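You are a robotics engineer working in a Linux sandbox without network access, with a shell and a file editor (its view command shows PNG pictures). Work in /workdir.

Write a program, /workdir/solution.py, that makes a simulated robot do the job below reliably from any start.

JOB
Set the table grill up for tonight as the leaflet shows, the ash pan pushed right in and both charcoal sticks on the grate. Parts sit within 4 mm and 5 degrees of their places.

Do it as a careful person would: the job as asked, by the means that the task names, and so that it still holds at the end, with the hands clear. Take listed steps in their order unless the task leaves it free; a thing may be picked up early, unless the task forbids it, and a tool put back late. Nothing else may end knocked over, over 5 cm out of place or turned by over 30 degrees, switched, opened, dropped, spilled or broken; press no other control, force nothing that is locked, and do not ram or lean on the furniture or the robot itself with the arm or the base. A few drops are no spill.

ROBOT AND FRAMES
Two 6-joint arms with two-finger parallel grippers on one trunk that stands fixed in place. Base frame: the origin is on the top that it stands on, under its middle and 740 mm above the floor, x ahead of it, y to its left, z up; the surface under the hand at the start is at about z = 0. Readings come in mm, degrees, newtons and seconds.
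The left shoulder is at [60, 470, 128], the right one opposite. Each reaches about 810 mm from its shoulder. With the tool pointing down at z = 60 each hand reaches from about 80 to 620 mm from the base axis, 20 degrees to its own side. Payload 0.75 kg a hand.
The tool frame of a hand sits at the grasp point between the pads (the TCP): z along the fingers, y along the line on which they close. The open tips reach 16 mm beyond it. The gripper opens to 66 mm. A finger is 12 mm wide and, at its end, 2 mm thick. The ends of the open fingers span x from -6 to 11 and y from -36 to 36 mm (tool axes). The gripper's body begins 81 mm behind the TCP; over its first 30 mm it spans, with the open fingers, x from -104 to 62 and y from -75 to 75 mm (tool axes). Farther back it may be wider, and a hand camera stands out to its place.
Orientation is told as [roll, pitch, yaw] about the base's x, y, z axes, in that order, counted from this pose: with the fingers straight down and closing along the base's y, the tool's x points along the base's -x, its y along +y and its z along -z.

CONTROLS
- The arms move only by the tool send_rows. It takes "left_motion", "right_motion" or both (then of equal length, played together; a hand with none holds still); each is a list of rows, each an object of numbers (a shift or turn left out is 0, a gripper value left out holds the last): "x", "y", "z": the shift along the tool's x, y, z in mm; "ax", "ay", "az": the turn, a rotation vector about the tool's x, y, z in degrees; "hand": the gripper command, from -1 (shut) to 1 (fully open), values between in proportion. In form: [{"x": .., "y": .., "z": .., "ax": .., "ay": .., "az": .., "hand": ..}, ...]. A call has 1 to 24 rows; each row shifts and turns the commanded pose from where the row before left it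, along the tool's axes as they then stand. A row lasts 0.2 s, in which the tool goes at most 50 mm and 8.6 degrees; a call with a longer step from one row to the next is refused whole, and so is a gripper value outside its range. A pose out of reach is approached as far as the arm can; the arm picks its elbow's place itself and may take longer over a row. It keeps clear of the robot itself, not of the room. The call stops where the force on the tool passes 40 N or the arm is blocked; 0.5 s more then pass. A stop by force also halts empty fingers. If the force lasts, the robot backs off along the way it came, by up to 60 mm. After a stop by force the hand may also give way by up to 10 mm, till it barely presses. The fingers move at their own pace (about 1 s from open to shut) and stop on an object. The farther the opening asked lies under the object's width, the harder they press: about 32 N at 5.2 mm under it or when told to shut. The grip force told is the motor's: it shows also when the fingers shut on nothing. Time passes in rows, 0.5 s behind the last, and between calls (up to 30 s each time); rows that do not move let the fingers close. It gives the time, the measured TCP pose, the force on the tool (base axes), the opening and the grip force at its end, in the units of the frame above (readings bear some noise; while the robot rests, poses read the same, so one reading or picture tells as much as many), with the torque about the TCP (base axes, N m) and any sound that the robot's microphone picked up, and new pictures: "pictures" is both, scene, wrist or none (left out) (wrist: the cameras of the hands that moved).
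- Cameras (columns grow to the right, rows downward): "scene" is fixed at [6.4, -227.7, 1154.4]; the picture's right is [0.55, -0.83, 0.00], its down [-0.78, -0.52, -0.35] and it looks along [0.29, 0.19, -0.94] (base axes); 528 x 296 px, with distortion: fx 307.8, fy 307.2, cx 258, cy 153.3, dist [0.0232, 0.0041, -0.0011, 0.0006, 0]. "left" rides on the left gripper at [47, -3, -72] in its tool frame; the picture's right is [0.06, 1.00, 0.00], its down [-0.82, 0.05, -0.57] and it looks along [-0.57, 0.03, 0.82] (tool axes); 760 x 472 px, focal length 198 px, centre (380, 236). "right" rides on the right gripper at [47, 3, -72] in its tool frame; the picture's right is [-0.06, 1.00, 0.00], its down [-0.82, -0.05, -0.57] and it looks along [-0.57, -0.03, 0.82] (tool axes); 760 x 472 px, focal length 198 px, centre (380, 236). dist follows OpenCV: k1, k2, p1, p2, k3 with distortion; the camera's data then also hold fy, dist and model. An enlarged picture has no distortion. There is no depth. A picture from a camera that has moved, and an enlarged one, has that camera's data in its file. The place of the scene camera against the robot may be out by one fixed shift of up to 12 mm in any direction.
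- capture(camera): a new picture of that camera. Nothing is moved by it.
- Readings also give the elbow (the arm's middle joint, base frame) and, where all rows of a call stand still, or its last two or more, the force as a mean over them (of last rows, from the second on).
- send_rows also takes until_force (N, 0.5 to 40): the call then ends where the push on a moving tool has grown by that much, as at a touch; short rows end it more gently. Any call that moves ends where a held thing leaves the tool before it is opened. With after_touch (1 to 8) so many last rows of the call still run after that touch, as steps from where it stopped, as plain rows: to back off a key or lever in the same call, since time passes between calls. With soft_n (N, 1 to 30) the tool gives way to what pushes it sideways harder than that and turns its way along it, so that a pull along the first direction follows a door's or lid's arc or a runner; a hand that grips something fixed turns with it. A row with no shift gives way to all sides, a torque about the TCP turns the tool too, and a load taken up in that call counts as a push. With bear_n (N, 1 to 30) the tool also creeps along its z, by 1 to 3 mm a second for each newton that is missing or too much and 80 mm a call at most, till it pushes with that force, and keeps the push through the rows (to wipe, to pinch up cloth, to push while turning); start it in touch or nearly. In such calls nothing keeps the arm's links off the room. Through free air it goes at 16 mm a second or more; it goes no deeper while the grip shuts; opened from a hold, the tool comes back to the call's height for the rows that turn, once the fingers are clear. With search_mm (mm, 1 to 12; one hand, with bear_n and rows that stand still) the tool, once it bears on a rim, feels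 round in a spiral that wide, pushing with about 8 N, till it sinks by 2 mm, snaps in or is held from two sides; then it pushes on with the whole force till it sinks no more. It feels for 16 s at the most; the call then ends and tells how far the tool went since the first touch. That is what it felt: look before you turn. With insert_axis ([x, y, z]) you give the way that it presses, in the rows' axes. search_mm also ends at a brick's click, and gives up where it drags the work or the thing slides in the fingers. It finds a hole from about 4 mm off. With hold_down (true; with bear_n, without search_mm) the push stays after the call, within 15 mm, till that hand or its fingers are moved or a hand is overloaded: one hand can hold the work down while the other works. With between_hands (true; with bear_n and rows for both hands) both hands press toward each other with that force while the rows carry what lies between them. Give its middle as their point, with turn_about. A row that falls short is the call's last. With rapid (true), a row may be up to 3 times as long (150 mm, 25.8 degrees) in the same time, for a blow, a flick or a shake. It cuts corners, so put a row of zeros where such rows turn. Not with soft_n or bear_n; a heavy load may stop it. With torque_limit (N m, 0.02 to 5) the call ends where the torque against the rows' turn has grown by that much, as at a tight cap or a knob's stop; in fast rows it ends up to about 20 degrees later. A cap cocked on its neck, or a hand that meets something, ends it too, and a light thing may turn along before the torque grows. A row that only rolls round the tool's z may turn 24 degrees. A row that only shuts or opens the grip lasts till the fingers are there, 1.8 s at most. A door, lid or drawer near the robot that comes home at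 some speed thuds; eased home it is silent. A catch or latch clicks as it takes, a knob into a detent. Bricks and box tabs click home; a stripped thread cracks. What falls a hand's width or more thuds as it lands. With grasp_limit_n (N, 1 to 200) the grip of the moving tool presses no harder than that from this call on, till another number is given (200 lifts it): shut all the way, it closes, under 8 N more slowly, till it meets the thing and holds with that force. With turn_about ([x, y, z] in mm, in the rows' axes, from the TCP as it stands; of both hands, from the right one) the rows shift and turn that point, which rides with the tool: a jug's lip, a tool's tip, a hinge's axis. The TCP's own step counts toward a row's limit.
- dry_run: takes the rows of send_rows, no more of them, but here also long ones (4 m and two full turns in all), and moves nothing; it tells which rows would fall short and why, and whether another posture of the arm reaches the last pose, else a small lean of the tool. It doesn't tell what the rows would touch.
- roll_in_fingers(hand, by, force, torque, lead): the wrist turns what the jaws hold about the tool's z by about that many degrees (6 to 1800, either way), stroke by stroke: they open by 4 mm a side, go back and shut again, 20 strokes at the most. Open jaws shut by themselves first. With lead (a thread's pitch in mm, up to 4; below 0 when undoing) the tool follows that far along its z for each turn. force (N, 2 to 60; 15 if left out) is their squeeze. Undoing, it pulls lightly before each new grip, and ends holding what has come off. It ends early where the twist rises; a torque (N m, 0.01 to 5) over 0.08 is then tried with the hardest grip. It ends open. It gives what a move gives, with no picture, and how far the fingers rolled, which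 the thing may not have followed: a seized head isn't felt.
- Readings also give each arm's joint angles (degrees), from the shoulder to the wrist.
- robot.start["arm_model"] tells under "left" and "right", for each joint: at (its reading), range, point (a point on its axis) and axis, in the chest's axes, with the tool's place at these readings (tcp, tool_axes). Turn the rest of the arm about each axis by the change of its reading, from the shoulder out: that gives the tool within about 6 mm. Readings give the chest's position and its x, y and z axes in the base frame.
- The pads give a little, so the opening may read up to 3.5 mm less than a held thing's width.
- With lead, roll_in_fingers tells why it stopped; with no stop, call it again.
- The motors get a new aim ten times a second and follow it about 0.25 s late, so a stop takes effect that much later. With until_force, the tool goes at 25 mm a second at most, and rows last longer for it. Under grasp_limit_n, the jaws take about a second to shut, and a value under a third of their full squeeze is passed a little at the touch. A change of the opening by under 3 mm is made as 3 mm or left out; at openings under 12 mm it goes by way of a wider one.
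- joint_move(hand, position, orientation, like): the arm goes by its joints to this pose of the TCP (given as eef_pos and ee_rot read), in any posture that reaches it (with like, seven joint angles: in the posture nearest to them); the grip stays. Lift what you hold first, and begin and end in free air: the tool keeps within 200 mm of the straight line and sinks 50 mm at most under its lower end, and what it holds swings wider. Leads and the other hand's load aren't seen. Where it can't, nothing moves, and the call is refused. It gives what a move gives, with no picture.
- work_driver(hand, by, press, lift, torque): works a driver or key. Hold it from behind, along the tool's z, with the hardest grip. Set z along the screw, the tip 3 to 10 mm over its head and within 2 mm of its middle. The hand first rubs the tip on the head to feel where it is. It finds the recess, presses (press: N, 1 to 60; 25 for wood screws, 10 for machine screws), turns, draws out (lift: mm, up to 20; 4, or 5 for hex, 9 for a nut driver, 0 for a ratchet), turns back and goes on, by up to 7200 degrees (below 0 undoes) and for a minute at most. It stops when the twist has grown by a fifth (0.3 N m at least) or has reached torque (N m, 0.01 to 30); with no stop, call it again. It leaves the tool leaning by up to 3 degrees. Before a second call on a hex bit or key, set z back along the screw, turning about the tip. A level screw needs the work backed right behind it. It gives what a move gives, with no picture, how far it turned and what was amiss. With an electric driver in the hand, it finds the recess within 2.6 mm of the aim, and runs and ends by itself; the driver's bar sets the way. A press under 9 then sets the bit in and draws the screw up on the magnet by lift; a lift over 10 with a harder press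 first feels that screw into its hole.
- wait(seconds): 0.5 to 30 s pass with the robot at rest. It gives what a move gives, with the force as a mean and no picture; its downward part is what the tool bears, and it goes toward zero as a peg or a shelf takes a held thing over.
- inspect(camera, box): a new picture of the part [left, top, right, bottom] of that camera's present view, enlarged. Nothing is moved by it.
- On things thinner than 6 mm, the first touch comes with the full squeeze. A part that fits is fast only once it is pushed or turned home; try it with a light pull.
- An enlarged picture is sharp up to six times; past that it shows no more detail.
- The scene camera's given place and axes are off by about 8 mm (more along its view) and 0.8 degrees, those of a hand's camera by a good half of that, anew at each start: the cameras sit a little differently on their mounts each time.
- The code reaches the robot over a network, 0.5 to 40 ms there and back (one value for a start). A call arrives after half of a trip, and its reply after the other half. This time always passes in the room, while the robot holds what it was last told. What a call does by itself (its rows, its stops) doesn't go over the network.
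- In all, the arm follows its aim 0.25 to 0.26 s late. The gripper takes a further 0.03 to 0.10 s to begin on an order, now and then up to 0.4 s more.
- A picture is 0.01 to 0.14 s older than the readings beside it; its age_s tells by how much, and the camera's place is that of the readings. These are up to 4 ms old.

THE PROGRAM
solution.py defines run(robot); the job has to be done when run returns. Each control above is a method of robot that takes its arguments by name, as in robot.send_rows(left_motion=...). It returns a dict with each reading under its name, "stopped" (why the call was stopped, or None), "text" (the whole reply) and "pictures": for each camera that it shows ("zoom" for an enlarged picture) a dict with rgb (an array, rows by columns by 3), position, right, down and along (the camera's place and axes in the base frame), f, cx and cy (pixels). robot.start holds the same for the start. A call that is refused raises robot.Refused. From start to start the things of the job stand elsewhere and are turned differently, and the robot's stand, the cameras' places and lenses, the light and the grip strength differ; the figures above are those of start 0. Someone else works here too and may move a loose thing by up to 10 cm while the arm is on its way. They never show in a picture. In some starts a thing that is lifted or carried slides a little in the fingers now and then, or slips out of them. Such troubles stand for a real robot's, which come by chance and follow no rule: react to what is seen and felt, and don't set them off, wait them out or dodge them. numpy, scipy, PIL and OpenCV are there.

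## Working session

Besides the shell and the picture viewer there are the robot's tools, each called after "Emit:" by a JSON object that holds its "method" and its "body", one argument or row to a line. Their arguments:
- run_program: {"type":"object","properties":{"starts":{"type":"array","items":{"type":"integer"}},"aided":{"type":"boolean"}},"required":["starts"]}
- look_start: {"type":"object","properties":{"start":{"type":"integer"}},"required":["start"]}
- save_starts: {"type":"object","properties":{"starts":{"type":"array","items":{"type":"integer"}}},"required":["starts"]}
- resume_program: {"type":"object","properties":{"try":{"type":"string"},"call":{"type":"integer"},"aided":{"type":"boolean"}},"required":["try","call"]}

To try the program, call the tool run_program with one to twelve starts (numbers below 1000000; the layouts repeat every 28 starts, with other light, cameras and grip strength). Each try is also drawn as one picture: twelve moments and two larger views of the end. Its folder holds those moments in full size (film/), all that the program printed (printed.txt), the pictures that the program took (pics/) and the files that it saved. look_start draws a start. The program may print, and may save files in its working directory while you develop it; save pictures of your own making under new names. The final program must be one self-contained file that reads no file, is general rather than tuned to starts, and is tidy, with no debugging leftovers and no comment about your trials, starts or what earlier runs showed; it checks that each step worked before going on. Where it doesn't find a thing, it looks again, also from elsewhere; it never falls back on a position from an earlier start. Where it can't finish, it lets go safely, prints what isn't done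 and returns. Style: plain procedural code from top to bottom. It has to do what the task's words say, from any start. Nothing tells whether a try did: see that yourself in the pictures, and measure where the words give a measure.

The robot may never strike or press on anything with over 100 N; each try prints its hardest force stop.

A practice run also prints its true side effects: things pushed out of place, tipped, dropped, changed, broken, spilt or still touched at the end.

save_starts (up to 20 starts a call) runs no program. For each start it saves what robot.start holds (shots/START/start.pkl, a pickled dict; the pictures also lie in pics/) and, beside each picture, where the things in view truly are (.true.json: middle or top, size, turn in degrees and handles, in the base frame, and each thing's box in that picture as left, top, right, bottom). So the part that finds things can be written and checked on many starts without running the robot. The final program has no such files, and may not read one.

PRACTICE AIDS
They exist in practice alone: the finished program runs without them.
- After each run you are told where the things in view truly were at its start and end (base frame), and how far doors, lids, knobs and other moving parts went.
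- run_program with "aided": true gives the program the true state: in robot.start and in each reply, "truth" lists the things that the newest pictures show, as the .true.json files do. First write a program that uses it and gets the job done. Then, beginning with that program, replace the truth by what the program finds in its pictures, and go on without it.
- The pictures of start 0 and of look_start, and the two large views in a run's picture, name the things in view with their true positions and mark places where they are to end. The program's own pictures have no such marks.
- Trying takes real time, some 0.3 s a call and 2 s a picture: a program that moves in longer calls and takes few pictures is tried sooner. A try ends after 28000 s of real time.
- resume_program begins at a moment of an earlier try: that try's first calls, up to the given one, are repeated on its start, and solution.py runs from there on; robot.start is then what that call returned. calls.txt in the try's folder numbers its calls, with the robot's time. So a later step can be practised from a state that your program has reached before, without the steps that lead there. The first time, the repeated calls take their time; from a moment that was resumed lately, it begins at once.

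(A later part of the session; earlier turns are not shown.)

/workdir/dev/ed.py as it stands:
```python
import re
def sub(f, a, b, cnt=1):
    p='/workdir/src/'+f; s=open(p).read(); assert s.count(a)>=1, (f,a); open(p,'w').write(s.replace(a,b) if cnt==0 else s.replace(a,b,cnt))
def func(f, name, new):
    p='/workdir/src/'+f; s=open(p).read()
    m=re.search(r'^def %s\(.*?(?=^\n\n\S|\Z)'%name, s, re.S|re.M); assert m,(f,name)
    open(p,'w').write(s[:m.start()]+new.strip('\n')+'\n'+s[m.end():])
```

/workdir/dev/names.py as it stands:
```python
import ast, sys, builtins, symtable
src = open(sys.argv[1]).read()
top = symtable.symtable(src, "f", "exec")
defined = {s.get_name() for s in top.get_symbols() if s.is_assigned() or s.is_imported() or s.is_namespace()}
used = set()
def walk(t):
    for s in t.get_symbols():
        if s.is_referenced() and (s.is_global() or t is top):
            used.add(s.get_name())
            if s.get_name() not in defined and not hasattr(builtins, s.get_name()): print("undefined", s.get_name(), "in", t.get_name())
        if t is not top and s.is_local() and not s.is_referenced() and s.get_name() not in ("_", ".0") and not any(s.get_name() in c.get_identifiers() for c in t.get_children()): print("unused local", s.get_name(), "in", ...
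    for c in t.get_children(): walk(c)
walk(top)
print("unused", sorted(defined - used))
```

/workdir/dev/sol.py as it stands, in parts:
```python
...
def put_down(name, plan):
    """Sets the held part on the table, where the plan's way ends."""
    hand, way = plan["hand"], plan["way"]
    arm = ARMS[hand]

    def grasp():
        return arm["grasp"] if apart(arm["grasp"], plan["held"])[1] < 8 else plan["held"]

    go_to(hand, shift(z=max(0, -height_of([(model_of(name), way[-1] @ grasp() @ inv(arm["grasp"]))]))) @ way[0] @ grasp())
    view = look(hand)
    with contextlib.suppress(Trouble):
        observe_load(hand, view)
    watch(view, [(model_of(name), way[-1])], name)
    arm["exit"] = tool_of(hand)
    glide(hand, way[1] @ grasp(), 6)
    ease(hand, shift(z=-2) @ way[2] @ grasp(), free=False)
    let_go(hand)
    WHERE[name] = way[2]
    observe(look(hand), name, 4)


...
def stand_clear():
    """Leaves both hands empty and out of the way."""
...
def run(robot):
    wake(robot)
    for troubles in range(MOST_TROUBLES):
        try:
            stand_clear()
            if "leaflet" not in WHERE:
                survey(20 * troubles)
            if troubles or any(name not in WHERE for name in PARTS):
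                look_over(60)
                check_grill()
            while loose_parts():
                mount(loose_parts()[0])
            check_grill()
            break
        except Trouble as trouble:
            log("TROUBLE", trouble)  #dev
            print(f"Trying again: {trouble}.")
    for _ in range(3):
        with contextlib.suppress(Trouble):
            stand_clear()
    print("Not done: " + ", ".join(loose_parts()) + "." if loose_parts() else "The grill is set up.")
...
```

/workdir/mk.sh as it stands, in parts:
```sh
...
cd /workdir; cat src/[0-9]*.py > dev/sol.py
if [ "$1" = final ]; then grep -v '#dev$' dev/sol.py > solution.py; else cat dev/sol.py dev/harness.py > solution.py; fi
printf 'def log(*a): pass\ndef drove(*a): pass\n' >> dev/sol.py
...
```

```bash
cd /workdir; cat src/30_vision.py src/35_search.py src/60_look.py
```

```text
# ---------------------------------------------------------------- fitting models to pictures

def new_view(picture, camera, screens=()):
    """A picture with its camera's pose and the (planes, pose) pairs that hide things from it."""
    return {"image": cv2.GaussianBlur(picture["rgb"].astype(np.float32), (0, 0), 0.8), "f": picture["f"],
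            "centre": np.array([picture["cx"], picture["cy"]]) - 0.5, "camera": camera, "screens": list(screens), "kept": {}}


def project(view, points):
    """Pixels of points that are given in the camera's frame."""
    return points[..., :2] / np.maximum(points[..., 2:], 1.0) * view["f"] + view["centre"]


def sample(image, pixels):
    pixels = pixels.astype(np.float32)
    return cv2.remap(image, pixels[..., 0], pixels[..., 1], cv2.INTER_LINEAR, borderMode=cv2.BORDER_REPLICATE)


def in_frame(view, points, border=3):
    size = np.array(view["image"].shape[1::-1])
    pixels = project(view, points)
    return (points[..., 2] > 10) & (pixels > border).all(-1) & (pixels < size - 1 - border).all(-1)


def in_sight(view, thing, T, points, candidates):
    """Which of the candidate points of a thing at T are in the picture, with nothing before them."""
    seen = candidates & in_frame(view, apply(inv(view["camera"]) @ T, points))
    for planes, place in [(thing["sight"], T)] + view["screens"]:
        if seen.any():
            seen[seen] = ~hidden(planes, apply(inv(place) @ T, points[seen]), apply(inv(place), view["camera"][:3, 3]))
    return seen


def facing_edges(view, thing, T):
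    edges = thing["edges"]
    to_eye = apply(inv(T), view["camera"][:3, 3]) - edges[:, :3]
    first, second = (to_eye * edges[:, 6:9]).sum(1) > 0, (to_eye * edges[:, 9:12]).sum(1) > 0
    return np.where(edges[:, 12] > 0, first != second, first | second)


def visible_edges(view, thing, T):
    return thing["edges"][in_sight(view, thing, T, thing["edges"][:, :3], facing_edges(view, thing, T))]


def edge_lines(view, T, edges):
    """Pixel and normal of each edge sample, and how a step of T moves it along that normal."""
    camera = view["camera"]
    points = apply(inv(camera) @ T, edges[:, :3])
    pixels = project(view, points)
    tangent = unit(project(view, apply(inv(camera) @ T, edges[:, :3] + 0.1 * edges[:, 3:6])) - pixels)
    normal = np.c_[-tangent[:, 1], tangent[:, 0]]
    slope = np.c_[normal, -(normal * points[:, :2]).sum(1) / points[:, 2]] * view["f"] / points[:, 2:] @ camera[:3, :3].T
    return pixels, normal, np.c_[slope, np.radians(np.cross(edges[:, :3] @ T[:3, :3].T, slope))]


def nearest_edges(view, pixels, normal, reach):
    """Offset along each normal to the likeliest line in the picture, and that line's weight."""
    steps = np.arange(-np.ceil(reach) - 1, np.ceil(reach) + 1.1, 0.5)
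    across = pixels[:, None] + steps[:, None] * normal[:, None]
    along = np.c_[-normal[:, 1], normal[:, 0]][:, None]
    profile = sum(sample(view["image"], across + k * along) for k in (-1.5, 0, 1.5)) / 3
    change = np.linalg.norm(profile[:, 2:] - profile[:, :-2], axis=2)
    before, here, after, steps = change[:, :-2], change[:, 1:-1], change[:, 2:], steps[2:-2]
    merit = ((here >= before) & (here > after) & (here > 3.5)) * np.sqrt(np.minimum(here, 40)) * np.exp(-0.5 * (steps / (0.6 * reach)) ** 2)
    best = np.arange(len(pixels)), merit.argmax(1)
    a, b, c = before[best], here[best], after[best]
    offset = steps[best[1]] + 0.5 * np.clip(0.5 * (a - c) / np.minimum(a - 2 * b + c, -1e-6), -0.5, 0.5)
    return offset, np.where(merit[best] > 0, np.minimum(b / 14, 1), 0)


def refine(thing, views, T, prior, covariance, reaches=(5, 4, 3, 2, 2)):
    """Pulls the model's edges onto the pictures' lines. Gives the pose, its covariance, the number of visible
    edge samples, the share of them that found a line ("match"), and that share at the thing's worst end."""
    stiffness = np.linalg.inv(covariance)
    for n, reach in enumerate(reaches):
        if n % 2 == 0:
            shown = [(view, edges) for view in views for edges in [visible_edges(view, thing, T)] if len(edges)]
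        if not shown:
            return {"pose": T, "covariance": covariance, "match": 0.0, "worst": 0.0, "count": 0}
        found = []
        for view, edges in shown:
            pixels, normal, slope = edge_lines(view, T, edges)
            found.append(np.c_[slope, np.transpose(nearest_edges(view, pixels, normal, reach))])
        found = np.vstack(found)
        slope, offset, weight = found[:, :6], found[:, 6], found[:, 7]
        step = np.zeros(6)
        for k in range(6):
            robust = 0.5 * weight / (1 + ((offset - slope @ step) / max(0.7, 0.6 * reach * 0.7 ** k)) ** 2) ** 2
            information = slope.T @ (slope * robust[:, None]) + stiffness
            step = np.linalg.solve(information, slope.T @ (robust * offset) + stiffness @ step_between(T, prior))
        T = nudge(T, step)
    hits = np.minimum(2 * weight, 1) * np.exp(-0.5 * (offset - slope @ step) ** 2)
    low, high = thing["edges"][:, :2].min(0), thing["edges"][:, :2].max(0)
    where = (np.vstack([edges[:, :2] for _, edges in shown]) - low) / (high - low)
    worst = min([hits[end].mean() for end in np.hstack([where < 0.15, where > 0.85]).T if end.sum() >= 12], default=hits.mean())
    return {"pose": T, "covariance": np.linalg.inv(information), "match": hits.mean(), "worst": worst, "count": len(hits)}


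def line_distances(view):
    """For eight directions, each pixel's distance from the nearest line that runs that way, in sixths of a pixel."""
    if "distances" not in view["kept"]:
        dx, dy = cv2.Sobel(view["image"], -1, 1, 0) / 8, cv2.Sobel(view["image"], -1, 0, 1) / 8
        xx, xy, yy = (cv2.GaussianBlur((a * b).sum(2), (0, 0), 0.7) for a, b in ((dx, dx), (dx, dy), (dy, dy)))
        angle, strength = 0.5 * np.arctan2(2 * xy, xx - yy), np.sqrt(np.hypot(2 * xy, xx - yy))
        lines = cv2.Canny((40 * strength * np.cos(angle)).astype(np.int16), (40 * strength * np.sin(angle)).astype(np.int16),
                          40 * 4, 40 * 7, L2gradient=True) > 0
        view["kept"]["distances"] = np.array([cv2.convertScaleAbs(cv2.distanceTransform(
            (~(lines & (np.cos(2 * angle - k * np.pi / 4) > 0.75))).astype(np.uint8), cv2.DIST_L2, 3).clip(0, 40), alpha=6) for k in range(8)])
    return view["kept"]["distances"]


def overlap(view, rotations, positions, edges, blur):
    """For many poses at once, how well each edge sample lies on a line of its own direction."""
    to_camera = inv(view["camera"])
    rotations = (to_camera[:3, :3] @ rotations).transpose(0, 2, 1).astype(np.float32)
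    points = edges[:, :3].astype(np.float32) @ rotations + apply(to_camera, positions)[:, None].astype(np.float32)
    ways = edges[:, 3:6].astype(np.float32) @ rotations
    tangent = ways[..., :2] * points[..., 2:] - points[..., :2] * ways[..., 2:]
    way = np.round(np.arctan2(tangent[..., 0], -tangent[..., 1]) * 8 / np.pi).astype(int) % 8
    inside = in_frame(view, points)
    pixels = np.round(project(view, points) * inside[..., None]).astype(int)
    return np.where(inside, np.exp(-0.5 * (line_distances(view)[way, pixels[..., 1], pixels[..., 0]] / (6 * blur)) ** 2), 0.3)


def locate(thing, views, prior, covariance):
    """Finds a thing whose pose is only roughly known: tries many poses, then refines the best ones."""
    fits = [refine(thing, views, prior, prior, covariance)]
    shown = [(view, edges[RNG.permutation(len(edges))[:160 // len(views)]])
             for view in views for edges in [visible_edges(view, thing, prior)] if len(edges) > 5]
    if not shown:
        return fits[0]
    root = np.linalg.cholesky(covariance)
    draws, scatter = RNG.normal(size=(1500, 6)) * 1.3, 0.4
    for blur in (7, 5, 3.5, 2.5):
        steps = draws @ root.T
        rotations = Rotation.from_rotvec(steps[:, 3:], degrees=True).as_matrix() @ prior[:3, :3]
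        merit = np.hstack([overlap(view, rotations, prior[:3, 3] + steps[:, :3], edges, blur) for view, edges in shown]).mean(1)
        best = draws[np.argsort(0.002 * (draws ** 2).sum(1) - merit)[:50]]
        draws = np.vstack([best, np.repeat(best, 16, 0) + scatter * RNG.normal(size=(800, 6))])
        scatter *= 0.6
    tried = []
    for draw in best:
        if len(tried) < 3 and all(np.linalg.norm(draw - other) > 0.8 for other in tried):
            tried.append(draw)
            fits.append(refine(thing, views, nudge(prior, root @ draw), prior, covariance))
    return max(fits, key=lambda fit: fit["match"] * min(1, fit["count"] / 30)
               - 0.002 * np.sum(np.linalg.solve(root, step_between(prior, fit["pose"])) ** 2))


def fingertip_model(width):
    """The outlines of the open fingers' ends, as their own camera sees them."""
    lines = (((8.13, 2.41, 15.43), (17.43, 22.89, -31.23), 0.04, 0.7, 24), ((6.76, -0.13, 16.08), (-2.95, -0.24, 15.64), 0.2, 0.8, 10),
             ((-1.93, -0.1, 14.93), (-25.69, 6.58, -49.48), 0.04, 0.9, 28))
    rows = []
    for side in (-1, 1):
        for a, b, first, last, count in lines:
            a, b = ((np.array(p) + (0, width / 2, 0)) * (1, side, 1) for p in (a, b))
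            rows += [np.r_[a + t * (b - a), unit(b - a), 0, 0, -1, 0, 0, -1, 0, DARK] for t in np.linspace(first, last, count)]
    return {"edges": np.array(rows), "sight": stack([box((0, 1), (0, 1), (900, 901))])}


def fit_mount(hand, views):
    """Where a hand's camera truly sits in the tool frame, from where its pictures show the open fingers' tips."""
    nominal = camera_mount(hand)
    fit = locate(fingertip_model(views[0]["widths"][hand]), [dict(view, camera=nominal, screens=[]) for view in views],
                 np.eye(4), spread(np.eye(4), 4.5, 0.3, nominal))
    return inv(fit["pose"]) @ nominal


def blind_spot(view, T):
    """What even a good fit in a view leaves in doubt of a thing at T: most of all, its distance."""
    ray = np.r_[unit(T[:3, 3] - view["camera"][:3, 3]), 0, 0, 0]
    return 16 * np.outer(ray, ray) + spread(T, 0.2, 0.1)


def hand_screens(tool, width):
    """What a hand hides from its own camera."""
    return [(PALM_SIGHT, tool)] + [(FINGERS[side]["sight"], tool @ shift(y=side * width / 2)) for side in (-1, 1)]
# ---------------------------------------------------------------- searching the table for a thing

CELL = 2.0
LEVELS = {"body": RIM, "pan": 18, "grate": 10, "stick": 18, "rail": 10, "guard": 30, "rack": 16}
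ON_ITS_BACK = shift(z=30) @ turn(0, -90)   # how the guard lies when it has tipped over
TURNS = {"body": 180, "grate": 180, "stick": 180, "rail": 180}


def grid_over(area, level, cell):
    xs, ys = np.arange(area[0], area[1], cell) + cell / 2, np.arange(area[2], area[3], cell) + cell / 2
    return np.stack(np.broadcast_arrays(xs[None], ys[:, None], level), -1).astype(np.float32)


def unscreened(view, points):
    seen = in_frame(view, apply(inv(view["camera"]), points))
    for planes, place in view["screens"]:
        if seen.any():
            seen[seen] = ~hidden(planes, apply(inv(place), points[seen]), apply(inv(place), view["camera"][:3, 3]))
    return seen


def tints(view, points):
    """The picture's colours at a grid of points, as logs over the colour of the table's wood."""
    def logs(places):
        return np.log(sample(view["image"], project(view, apply(inv(view["camera"]), places))) + 4)

    if "wood" not in view["kept"]:
        table = grid_over((0, 650, -650, 550), 0, 12)
        shown = logs(table).reshape(-1, 3)[unscreened(view, table.reshape(-1, 3))]
        shown = shown[(shown[:, 0] - shown[:, 1] < 0.45) & (shown[:, 0] - shown[:, 2] > 0.3)]
        view["kept"]["wood"] = (np.median(shown, 0) if len(shown) > 20 else np.log([168, 139, 94])).astype(np.float32)
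    return logs(points) - view["kept"]["wood"]


def traits(plan):
    """Of tints seen from above: how dark, pale grey and red each place is, and which way a line runs there."""
    def above(value, limit, width):
        return np.clip(0.5 + (value - limit) / width, 0, 1)
    red, green, blue = cv2.split(plan)
    grey, bright = above(blue - red, 0.27, 0.25), above((red + green + blue) / 3, -0.42, 0.35)
    dx, dy = cv2.Sobel(plan, -1, 1, 0) / 8, cv2.Sobel(plan, -1, 0, 1) / 8
    xx, xy, yy = (cv2.transform(a * b, np.ones((1, 3))) for a, b in ((dx, dx), (dx, dy), (dy, dy)))
    found = [grey * (1 - bright), grey * bright, above(red - green, 0.22, 0.25), (xx - yy) / (xx + yy + 0.01), 2 * xy / (xx + yy + 0.01)]
    return np.dstack([cv2.GaussianBlur(cv2.resize(trait, None, fx=0.5, fy=0.5, interpolation=cv2.INTER_AREA), (0, 0), 1.0) for trait in found])


def table_map(views, area, level):
    """The traits of the table at a level, merged over the views, and how well each place is seen."""
    points, coarse = grid_over(area, level, CELL), grid_over(area, level, 6 * CELL)
    total, weights = 0, 0
    for view in views:
        merged = traits(tints(view, points))
        ray = view["camera"][:3, 3] - coarse
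        weight = ray[..., 2] ** 2 / (ray ** 2).sum(-1) ** 2 * 4e5 * unscreened(view, coarse.reshape(-1, 3)).reshape(coarse.shape[:2])
        weight = cv2.resize(cv2.erode(weight, np.ones((3, 3))), merged.shape[1::-1]).astype(np.float32)
        total, weights = total + merged * weight[..., None], weights + weight
    return total / (weights[..., None] + 0.03), weights


def top_view(thing, rest, level):
    """The tints of a resting thing as seen from above, and its outline."""
    reach = 4 * CELL * np.ceil((np.linalg.norm(apply(rest, thing["points"])[:, :2], axis=1).max() + 20) / (4 * CELL)) + CELL
    ground = grid_over((-reach, reach, -reach, reach), 0, CELL / 2)
    points = apply(inv(rest), ground.reshape(-1, 3))
    tops = np.zeros((len(thing["sight"]), len(points)), np.float32)
    for top, planes in zip(tops, thing["sight"]):
        rate = (planes[:, :3] @ rest[2, :3])[:, None]
        cut = -heights(planes[None], points)[:, 0] / np.where(np.abs(rate) < 1e-6, 1e-6, rate)
        upper, lower = np.where(rate > -1e-6, cut, 1e3).min(0), np.where(rate <= -1e-6, cut, -1e3).max(0)
        top[:] = upper * (upper > lower) * (upper < level + 45)
    covered = tops.max(0) > 0
    shade = 0.006 * np.clip(level - tops.max(0), 0, 60)
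    plan = ((TINTS[thing["stuffs"][tops.argmax(0)]] - shade[:, None]) * covered[:, None]).reshape(ground.shape)
    outline = cv2.dilate(covered.reshape(ground.shape[:2]).astype(np.float32), cv2.getStructuringElement(cv2.MORPH_ELLIPSE, (25, 25)))
    return cv2.resize(np.dstack([plan, outline]).astype(np.float32), None, fx=0.5, fy=0.5, interpolation=cv2.INTER_AREA)


def proposals(kind, table, area, rest, level, count):
    """The poses at which a thing's top view agrees best with a table map, with their agreement."""
    plan = top_view(MODELS[kind], rest, level)
    worth = np.array([1, 1, 1.5, 1, 1] if kind != "body" else [0.3, 0.3, 0.3, 1, 1], np.float32)
    table = table * worth
    yaws = np.arange(0, TURNS.get(kind, 360), 10 if kind == "stick" else 4)
    layers, energy, scores = cv2.split(table), (table ** 2).sum(2), np.zeros((len(yaws), *table.shape[:2]), np.float32)
    for yaw, score in zip(yaws, scores):
        turned = cv2.warpAffine(plan, cv2.getRotationMatrix2D(((len(plan) - 1) / 2,) * 2, -float(yaw), 1), plan.shape[:2])
        wanted = traits(np.ascontiguousarray(turned[..., :3])) * worth
        window = cv2.resize(turned[..., 3], wanted.shape[:2], interpolation=cv2.INTER_AREA)
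        agreement = sum(cv2.filter2D(layer, -1, wish, borderType=cv2.BORDER_CONSTANT)
                        for layer, wish in zip(layers, cv2.split(wanted)) if np.abs(wish).max() > 0.05)
        own = (wanted ** 2).sum()
        score[:] = agreement / np.sqrt(own * (cv2.filter2D(energy, -1, window, borderType=cv2.BORDER_CONSTANT) + 0.15 * own))
    places, found = grid_over(area, 0, 2 * CELL), []
    for _ in range(count):
        k, row, column = np.unravel_index(scores.argmax(), scores.shape)
        found.append((scores[k, row, column], on_table(*places[row, column, :2], yaws[k]) @ rest))
        alike = np.abs(wrap((yaws - yaws[k]) * 360 / TURNS.get(kind, 360))) < 60
        near = np.linalg.norm(places - places[row, column], axis=2) < 22
        scores[alike[:, None, None] & near] = -1
    return found


# ---------------------------------------------------------------- looking

def aim_view(view):
    """Sets a view's camera pose and screens from the readings at which it was taken."""
    hand = view["hand"]
    q = {h: view["read"][h] + ARMS[h]["offsets"] for h in HANDS}
    tool, other = tool_at(hand, q[hand]), OTHER[hand]
    shells = fixtures() + link_shells(hand, q[hand])[:1] + link_shells(other, q[other]) + hand_shells(tool_at(other, q[other]), view["widths"][other])
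    view["camera"] = tool @ ARMS[hand]["mount"]
    view["screens"] = hand_screens(tool, view["widths"][hand]) + [(s["planes"], T) for s, T in shells]
    return view


def framing(view, places):
    """The part [left, top, right, bottom] of a view that shows some things at their places."""
    pixels = project(view, np.vstack([apply(inv(view["camera"]) @ T, model_of(name)["points"]) for name, T in places.items()]))
    size = np.array(view["image"].shape[1::-1])
    part = size * np.clip(1.15 * (np.ptp(pixels, axis=0) / size).max(), 0.2, 1)
    corner = np.clip((pixels.min(0) + pixels.max(0) - part) / 2, 0, size - part)
    return np.r_[corner, corner + part].round().astype(int)


def look(hand, names=()):
    """A picture from a hand's camera; with the names of things, enlarged to the part that shows them."""
    if names:
        send(hand, [ARMS[hand]["command"]])
        part = framing(dict(ARMS[hand]["lens"], camera=camera_of(hand)), {name: WHERE[name] for name in names})
        picture = ROBOT["link"].inspect(camera=hand, box=part.tolist())["pictures"]["zoom"]
    else:
        picture = send(hand, [ARMS[hand]["command"]], pictures="wrist")["pictures"][hand]
    return aim_view(dict(new_view(picture, None), hand=hand, read={h: ARMS[h]["read"] for h in HANDS}, widths={h: ARMS[h]["width"] for h in HANDS}))


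def screened(views, name):
    """The views, knowing which other things may hide the named one."""
    return [dict(view, screens=view["screens"] + [(model_of(other)["planes"], T) for other, T in WHERE.items() if other != name]) for view in views]


def viewpoints(hand, target, distance, lowest):
    """Random postures from which the camera looks down at a point, each with its slant and its extra distance."""
    for way, slant, roll, farther in RNG.uniform((-180, 0, -180, 0), (180, 65, 180, 1), (1200, 4)):
        sight = ARMS[hand]["mount"][:3, 3] + distance * (1 + 1.2 * farther ** 3) * unit(np.array([-0.22, 0, 1]))
        T = pose(target) @ turn(2, way) @ turn(1, slant) @ turn(2, roll) @ DOWN @ pose(-sight)
        q = posture(hand, T)
        if q is not None and T[2, 3] > lowest and 25 < q[2] < 160 and q[4] < 118:
            yield q, slant, farther ** 3


def viewpoint(hand, target, distance, lowest, unlike=()):
    """A free posture from which the camera looks steeply down at a point; with `unlike`, one far from those postures."""
    def cost(option):
        q, slant, farther = option
        novelty = min([np.linalg.norm((q - other) * (1, 1, 1, 1.5, 1, 0.4)) for other in unlike], default=0)
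        return slant + 150 * farther + 0.06 * np.abs(q - ARMS[hand]["q"]).sum() - novelty

    for q, _, _ in sorted(viewpoints(hand, target, distance, lowest), key=cost):
        if room_for(hand, q, 66, around(hand), None, 30) > 28:
            return q
    raise Unreachable(f"no place for the {hand} camera to look from")


def insight(view, name, T):
    """How much a view tells of how a part at T stands to the body, as the inverse of a covariance."""
    def doubt(name, T):
        slope = edge_lines(view, T, visible_edges(screened([view], name)[0], model_of(name), T))[2]
        return np.linalg.inv(0.05 * slope.T @ slope + 0.001 * np.eye(6))

    J = lever(WHERE["body"], T)
    return np.linalg.inv(doubt(name, T) + J @ doubt("body", WHERE["body"]) @ J.T + blind_spot(view, T))


def vantage(hand, scenes, known):
    """A free posture from which an enlarged picture adds most to what is `known` of how some parts stand to the body.
    Each scene has the other arm's posture and the parts' poses at a moment that is to be watched."""
    other, B = OTHER[hand], WHERE["body"]
    busy = [shell for q, _ in scenes for shell in link_shells(other, q) + hand_shells(tool_at(other, q), 66)]
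    target = np.mean([apply(B, (0, 0, 90))] + [T[:3, 3] for T in scenes[0][1].values()], 0)
    free = (q for q, _, _ in viewpoints(hand, target, 320, 170) if room_for(hand, q, 66, around(hand) + busy, None, 50) > 48)

    def cost(q):
        total = 0.0005 * np.abs(q - ARMS[hand]["q"]).sum()
        for working, parts in scenes:
            view = aim_view(dict(ARMS[hand]["lens"], hand=hand, widths={hand: 66, other: ARMS[other]["width"]},
                                 read={hand: q - ARMS[hand]["offsets"], other: working - ARMS[other]["offsets"]}))
            left, top, right, _ = framing(view, dict(parts, body=B))
            gain = view["image"].shape[1] / (right - left)
            view.update(f=view["f"] * gain, centre=(view["centre"] - (left, top)) * gain)
            total += sum(np.sqrt(np.diag(np.linalg.inv(known[name] + insight(view, name, T))) @ (1, 1, 0.5, 1, 1, 4)) for name, T in parts.items())
        return total

    best = min(itertools.islice(free, 60), key=cost, default=None)
    if best is None:
        raise Unreachable(f"no place for the {hand} camera to watch from")
    log("vantage", hand, best, round(cost(best), 2), apply(inv(B) @ tool_at(hand, best), ARMS[hand]["mount"][:3, 3]).round())  #dev
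    return best


def parking(hand):
    return posture(hand, shift(250, 500 * SIDE[hand], 330) @ DOWN)


def park(hand):
    if np.abs(ARMS[hand]["q"] - parking(hand)).max() > 8:
        travel(hand, parking(hand))


def calibrate(sightings):
    """Finds each joint's fixed error, and each camera's small one, from (view, name, fit) of things on the table."""
    names = sorted({name for _, name, _ in sightings})
    mounts = {hand: ARMS[hand]["fitted mount"] for hand in HANDS}
    expected = np.array([1.5, 0.8, 0.8, 3, 2, 3, 0.8, 0.8, 1.5, 0.3, 0.3, 0.3])
    floor = np.diag([0.6, 0.6, 0.6, 0.15, 0.15, 0.15]) ** 2
    seen = [(view, names.index(name), inv(view["camera"]) @ fit["pose"], np.linalg.inv(np.linalg.cholesky(4 * fit["covariance"] + floor)))
            for view, name, fit in sightings]

    def unpack(x):
        errors = dict(zip(HANDS, x[:24].reshape(2, 12) * expected))
        return ({hand: (errors[hand][:6], mounts[hand] @ nudge(np.eye(4), errors[hand][6:])) for hand in HANDS},
                [flat(nudge(WHERE[name], (dx, dy, 0, 0, 0, dyaw))) for name, (dx, dy, dyaw) in zip(names, x[24:].reshape(-1, 3))])

    def misses(x, scale):
        arms, places = unpack(x)
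        cameras = {id(view): tool_at(hand, view["read"][hand] + arms[hand][0]) @ arms[hand][1]
                   for view in {id(s[0]): s[0] for s in seen}.values() for hand in [view["hand"]]}
        found = np.array([weight @ step_between(cameras[id(view)] @ relative, places[k]) for view, k, relative, weight in seen])
        size = (found ** 2).sum(1, keepdims=True) / scale ** 2 + 1e-9
        return np.r_[(found * np.sqrt(np.log1p(size) / size)).ravel(), x[:24]]

    x = np.zeros(24 + 3 * len(names))
    for scale in (15, 3):
        x = least_squares(misses, x, args=(scale,), max_nfev=12, ftol=1e-3).x
    arms, places = unpack(x)
    for hand in HANDS:
        ARMS[hand]["offsets"], ARMS[hand]["mount"] = arms[hand]
        ARMS[hand]["q"] = ARMS[hand]["read"] + ARMS[hand]["offsets"]
    WHERE.update(zip(names, places))
```

```bash
cd /workdir; cat src/70_survey.py src/77_tow.py
```

```text
# ---------------------------------------------------------------- finding the things

PARTS = ("pan", "grate", "stick 1", "stick 2", "rail 1", "rail 2", "guard", "rack")
TABLE = (-150, 786, -720, 768)


def loose_parts():
    return [name for name in PARTS if name not in MOUNTED]


def clearest(views, thing, T, count):
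    """Those views that show most of a thing at T, and largest."""
    def worth(view):
        seen = apply(inv(view["camera"]) @ T, visible_edges(view, thing, T)[:, :3])
        return (1 / seen[:, 2]).sum()
    return sorted(views, key=worth, reverse=True)[:count]


def find_body(views):
    """Where the body stands and which way round, from views whose poses are still some degrees off."""
    body, area, fits = MODELS["body"], (-48, 768, -504, 504), []
    for view in views:
        for _, T in proposals("body", table_map([view], area, RIM)[0], area, np.eye(4), RIM, 2):
            fit = locate(body, [view], T, spread(T, 2, 1.5, view["camera"]) + spread(T, (6, 6, 10), (2.5, 2.5, 3)))
            if fit["match"] > 0.75 and fit["count"] > 300:
                fits.append(flat(fit["pose"]))
    if not fits:
        raise Trouble("the grill's body was not found")
    return min(fits, key=lambda T: sum(min(apart(T, other)[0], 80) for other in fits))


def sightings_of(name, views, shifts, turns):
    T, thing = WHERE[name], model_of(name)
    fits = [(view, name, locate(thing, [view], T, spread(T, shifts, turns, view["camera"])))
            for view in screened(views, name) if len(visible_edges(view, thing, T)) > 0.12 * len(thing["edges"])]
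    return [(view, name, fit) for view, name, fit in fits if fit["match"] > 0.62]


def calibrate_on_body(views):
    for shifts, turns in ((7, 2.8), (2, 0.6)):
        sightings = sightings_of("body", views, shifts, turns)
        if any(sum(view["hand"] == hand for view, _, _ in sightings) < 3 for hand in HANDS):
            raise Trouble("the grill's body was not seen often enough")
        both = [sum(refine(MODELS["body"], [view], T, T, spread(T, 1, 0.3))["match"] for view, _, fit in sightings
                    for T in [fit["pose"] @ turn(2, angle)]) for angle in (0, 180)]
        calibrate(sightings)
        WHERE["body"] = WHERE["body"] @ turn(2, 180 * np.argmax(both))
        for view in views:
            aim_view(view)


def find_leaflet(views):
    """The leaflet stands somewhere along the back of the table and faces the robot."""
    leaflet, views, fits = MODELS["leaflet"], screened(views, "leaflet"), []
    for y in range(-600, 721, 110):
        T = on_table(630, y, -90)
        T = locate(leaflet, clearest(views, leaflet, T, 4), T, spread(T, (45, 50, 0.1), (0.05, 0.05, 5)))["pose"]
        fits.append(refine(leaflet, views, T, T, spread(T, (4, 4, 0.1), (0.05, 0.05, 2))))
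    best = max(fits, key=lambda fit: (fit["match"] - 0.4) * fit["count"])
    if best["match"] < 0.58:
        raise Trouble("the leaflet was not found")
    return flat(best["pose"])


def candidates(name, views, area, rest=np.eye(4), count=6):
    """Poses at which a part may lie on the table, with their merits, the best first."""
    kind, thing, views, found = kind_of(name), model_of(name), screened(views, name), []
    for score, T in proposals(kind, table_map(views, area, LEVELS[kind])[0], area, rest, LEVELS[kind], count):
        fit = locate(thing, clearest(views, thing, T, 4), T, spread(T, (4, 4, 0.3), (0.1, 0.1, 5 if kind == "stick" else 3)))
        if clearance([(thing, fit["pose"])], [(model_of(other), place) for other, place in WHERE.items() if other != name]) > -4:
            found.append((score + fit["match"] * min(1, fit["count"] / 40), fit["pose"]))
    return sorted(found, key=lambda pair: -pair[0])


def scan(hand, target, distance, lowest, unlike=()):
    travel(hand, viewpoint(hand, target, distance, lowest, unlike), 66)
    return look(hand)


def sweep(hand, scatter):
    """Pictures of a hand's half of the table, from places that vary by `scatter`."""
    views = []
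    for x, y in np.array([(380, 480), (600, 250), (100, 230), (380, 20)]) * (1, SIDE[hand]) + RNG.uniform(-scatter, scatter, (4, 2)):
        with contextlib.suppress(Unreachable):
            views.append(scan(hand, (x, y, 0), 460, 310))
    park(hand)
    return views + [look(hand)] * (len(views) < 4)


def survey(scatter):
    """Looks the table over with both hands, calibrates them on the grill's body and finds everything."""
    WHERE.clear()
    views = []
    for hand in HANDS:
        views += sweep(hand, scatter)
        ARMS[hand]["mount"] = ARMS[hand]["fitted mount"] = fit_mount(hand, [view for view in views if view["hand"] == hand])
    WHERE["body"] = find_body([aim_view(view) for view in views])
    for hand in HANDS:
        used = []
        for _ in range(3):
            views.append(scan(hand, WHERE["body"][:3, 3] + (0, 0, 70), 350, 300, used))
            used.append(ARMS[hand]["q"])
        park(hand)
    calibrate_on_body(views)
    WHERE["leaflet"] = find_leaflet(views)
    for name in ("pan", "grate", "rack", "rail 1", "rail 2", "stick 1", "stick 2", "guard"):
        found = candidates(name, views, TABLE)
        log("found", name, [(round(merit, 2), T[:2, 3].round()) for merit, T in found[:3]])  #dev
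        if found and found[0][0] > 1.15:
            WHERE[name] = found[0][1]


# ---------------------------------------------------------------- planning how to slide the body

GYRATION = 115.0   # how far from its middle the body's feet rub, on the whole
WALL_GRIPS = [new_grip(at, RIM - 26, closing, (0, -20, 20, -40, 40), 0, (50, 22, 50))
              for at, closing in [((x, 0), 90) for x in (-114, 114)] + [((x, y), 0) for x in (-70, 0, 70) for y in (-64, 64)]]


def drift(at, heading, length):
    """How the body moves, in its own frame, when a point of it is drawn by `length` with a pull toward `heading`."""
    pull = np.array([np.cos(np.radians(heading)), np.sin(np.radians(heading))])
    spin = (at[0] * pull[1] - at[1] * pull[0]) / GYRATION ** 2 + 1e-9
    time = length / np.linalg.norm(pull + spin * np.array([-at[1], at[0]]))
    pivot = shift(-pull[1] / spin, pull[0] / spin)
    return pivot @ turn(2, np.degrees(spin * time)) @ inv(pivot)


def wall_grasps(grip):
    """The tool's poses for a grip on the body's wall at which the fingers clear the other walls."""
    return np.array([T for tilt in grip["tilts"] for flip in (0, 180) for T in [grasp_pose(grip, tilt, flip)]
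                     if hand_clear(way_to_grasp(T), grip["open"], [(MODELS["body"], np.eye(4))], 6, 10)])


STROKES = [{"path": np.array([drift(grip["at"], heading, part * length) for part in np.linspace(0, 1, 6)]),
            "grasps": grasps, "pull": on_table(*grip["at"], heading)}
           for grip in WALL_GRIPS for grasps in [wall_grasps(grip)] for heading in range(0, 360, 20) for length in (30, 60, 100, 140)]
STROKE_ENDS = np.array([stroke["path"][-1] for stroke in STROKES])


def remoteness(A, B):
    """How far the body has to slide between two poses, on the whole; A may be an array."""
    angle = np.arctan2(A[..., 1, 0] * B[0, 0] - A[..., 0, 0] * B[1, 0], A[..., 0, 0] * B[0, 0] + A[..., 1, 0] * B[1, 0])
    return np.hypot(np.linalg.norm(A[..., :2, 3] - B[:2, 3], axis=-1), GYRATION * angle)


def next_stroke(B, goal):
    """The pull that takes the body from B nearest to the goal: hand, grasp and the body's poses.
    An arm's first joint is weak, so the line of the pull should pass near its axis; and its elbow should be well bent."""
    fixed = obstacles({"leaflet": WHERE["leaflet"]})
    inside = [(model_of(name), inv(WHERE["body"]) @ WHERE[name]) for name in MOUNTED]
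    left = remoteness(B @ STROKE_ENDS, goal)
    for most_lever, k in itertools.product((360, np.inf), np.argsort(left)[:(left < remoteness(B, goal) - 8).sum()]):
        path, grasps = B @ STROKES[k]["path"], STROKES[k]["grasps"]
        hands = [hand for hand in HANDS if all(abs(apply(inv(T @ STROKES[k]["pull"]), shoulder(hand))[1]) < most_lever for T in path[::5])]
        ways = np.concatenate([way_to_grasp(path[0] @ grasps), path[1:] @ grasps[:, None], way_to_grasp(path[-1] @ grasps, 40)[:, :1]], 1)
        options = sorted((cost + tilt_of(grasps[n] @ DOWN) / 100 + max(0, 62 - posture(hand, ways[n, 2])[2]) / 25, hand, n) for hand in hands
                         for n, cost in enumerate(strain(hand, ways)) if cost < 2 and not failures(hand, ways[n, 2]))
        bodies = [(MODELS["body"], T) for T in path[1:]]
        if options and clearance(bodies, fixed, 25) >= 25 and wall_gap(bodies) > 25:
            for _, hand, n in options:
                if hand_clear(ways[n], 50, fixed, 15, 15) and arm_clear(hand, ways[n], fixed) and hand_clear(grasps[n:n + 1], 50, inside, 2, 6):
                    return dict(WALL_GRIPS[0], hand=hand, taking=grasps[n], held=grasps[n], path=path)
    return None


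@functools.cache
def seatings(name):
    """The grasps, with ways in the body's frame, by which a part gets to its seat past the parts before it."""
    kind, others = kind_of(name), [(model_of(other), T) for other, T in built_up_to(name, np.eye(4)).items()]
    return [dict(grasp, way=way) for grasp in grasps_of(kind, 0) for way in ways_in(kind, [usual_seat(name)])
            if hand_clear(way @ grasp["held"], grasp["free"], others, finger_room(name), 9)]


def effort(bodies):
    """For each of the body's poses, what it would cost to put the remaining parts in."""
    total = np.zeros(len(bodies))
    for name in loose_parts():
        open_ones = np.isfinite(total)
        total[open_ones] += np.min([plan["cost"] + min(strain(plan["hand"], way_to_grasp(WHERE[name] @ plan["held"]), name), HAND_OVER)
                                    + strain(plan["hand"], bodies[open_ones, None] @ (plan["way"] @ plan["held"])[[0, -1]], name)
                                    for plan in seatings(name)], 0)
    return total


def way_open(name, B, layout):
    """Whether a part can be brought to its seat with the body at B, past the other things of a layout."""
    grill = built_up_to(name, B)
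    return any(np.isfinite(strain(plan["hand"], way @ plan["held"], name)) and can_put(name, plan, way, {**layout, **grill}, list(grill))
               for plan in seatings(name) for way in [B @ plan["way"]])


def workable(B):
    """Whether the remaining parts can be put in with the body at B, once loose things are out of the way."""
    return all(way_open(name, B, {"leaflet": WHERE["leaflet"]}) for name in loose_parts())


def pan_lane(B):
    """The room before the slot that must stay free till the pan is in."""
    return [(MODELS["pan"], B @ shift(0, y, 3.5) @ usual_seat("pan")) for y in (-165, -80) if "pan" not in MOUNTED]


def in_the_way(path):
    """The loose parts that the body would brush on a path, or hem in at its end."""
    bodies, later = [(MODELS["body"], B) for B in path], dict(WHERE, body=path[-1])
    return [name for name in loose_parts() for part in [[(model_of(name), WHERE[name])]]
            if clearance(part, bodies, 16) < 16 or clearance(part, bodies[-1:], 70) < 70
            and not any(can_pick(name, grasp, WHERE[name], later) for grasp in pick_options(name, WHERE[name], 10))]


def tow_path(goal):
    """The body's poses on its way to a goal, or None if it cannot be drawn there."""
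    path = [WHERE["body"]]
    while remoteness(path[-1], goal) > 15:
        stroke = next_stroke(path[-1], goal)
        if stroke is None or len(path) > 40:
            return None
        path += list(stroke["path"][1:])
    return path


def plan_tow():
    """A path for the body to a pose near by, at and around which the remaining parts can be put in."""
    goals = np.array([on_table(x, y, yaw) for x in range(180, 500, 30) for y in range(-200, 221, 30) for yaw in range(0, 360, 15)])
    nearby = np.array([on_table(x, y, yaw) for x, y, yaw in itertools.product((-10, 10), (-10, 10), (-4, 4))])
    costs, plans = effort(goals) + remoteness(goals, WHERE["body"]) / 25, []
    for k in np.argsort(costs)[:np.isfinite(costs).sum()]:
        if len(plans) < 5 and all(remoteness(goals[k], plan[1][-1]) > 45 for plan in plans) \
                and clearance([(MODELS["body"], goals[k])], obstacles({"leaflet": WHERE["leaflet"]}), 30) >= 30 \
                and np.isfinite(effort(goals[k] @ nearby)).all() and all(workable(B) for B in goals[k] @ nearby):
            path = tow_path(goals[k])
            if path is not None and len(path) > 1:
                plans.append((costs[k] + HAND_OVER * len(in_the_way(path)), path + [goals[k]]))
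    if not plans:
        raise Trouble("there is no place to slide the body to")
    return min(plans, key=lambda plan: plan[0])[1]
```

```bash
cd /workdir/dev; export OMP_NUM_THREADS=1 OPENBLAS_NUM_THREADS=1; cat > e1.py <<'E'
from ed import *
sub('90_run.py','''        except Trouble as trouble:''','''        except (Trouble, robot.Refused) as trouble:''')
sub('90_run.py','''        with contextlib.suppress(Trouble):
            stand_clear()''','''        with contextlib.suppress(Trouble, robot.Refused):
            stand_clear()''')
E
python3 e1.py; cat > tidy.py <<'E'
import re
s=open('/workdir/dev/sol.py').read()
s=''.join(l for l in s.splitlines(True) if not l.rstrip().endswith('#dev'))
s=re.sub(r'\n+(# -{20,})',r'\n\n\n\1',s)
s=re.sub(r'\n{4,}','\n\n\n',s).rstrip('\n')+'\n'
open('/workdir/solution.py','w').write(s)
E
cd ..; sed -i "s|grep -v '#dev\$' dev/sol.py > solution.py|python3 dev/tidy.py|" mk.sh; cat mk.sh; ./mk.sh final; wc solution.py; grep -n "log(\|drove(\|#dev\|open(\|pickle" solution.py; python3 dev/names.py solution.py | grep -v "unused local"; python3 dev/names.py solution.py | grep "unused local" | head -30; awk 'length>150' solution.py | wc -l; ./mk.sh; cp -r src /tmp/src_bak7
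```

```text
#!/bin/sh
# mk.sh -> solution.py with logging; mk.sh final -> the tidy file
cd /workdir; cat src/[0-9]*.py > dev/sol.py
if [ "$1" = final ]; then python3 dev/tidy.py; else cat dev/sol.py dev/harness.py > solution.py; fi
printf 'def log(*a): pass\ndef drove(*a): pass\n' >> dev/sol.py
python3 -m py_compile solution.py
  2131  13782 104057 solution.py
611:        return np.log(sample(view["image"], project(view, apply(inv(view["camera"]), places))) + 4)
617:        view["kept"]["wood"] = (np.median(shown, 0) if len(shown) > 20 else np.log([168, 139, 94])).astype(np.float32)
1508:def way_open(name, B, layout):
1517:    return all(way_open(name, B, {"leaflet": WHERE["leaflet"]}) for name in loose_parts())
2046:    lane_blocked = name == "pan" and not way_open(name, B, WHERE)
unused ['drift', 'finger_solids', 'length', 'run', 'wall_grasps']
unused local axis in prism
unused local ends in prism
unused local n1 in edge_samples
unused local n2 in edge_samples
unused local soft in edge_samples
unused local spacing in shell
unused local s in jacobian
unused local lines in line_distances
unused local blur in locate
unused local rotations in locate
unused local width in hand_screens
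unused local width in hand_shells
unused local without in obstacles
unused local others in clearance
unused local hand in line_path
unused local raised in route
unused local lifts in route
unused local T in free
unused local name in screened
unused local floor in calibrate
unused local errors in unpack
unused local arms in misses
unused local places in misses
unused local cameras in misses
unused local shifts in sightings_of
unused local turns in sightings_of
unused local T in sightings_of
unused local thing in sightings_of
unused local kind in grasps_of
unused local most_lean in grasps_of
0
```

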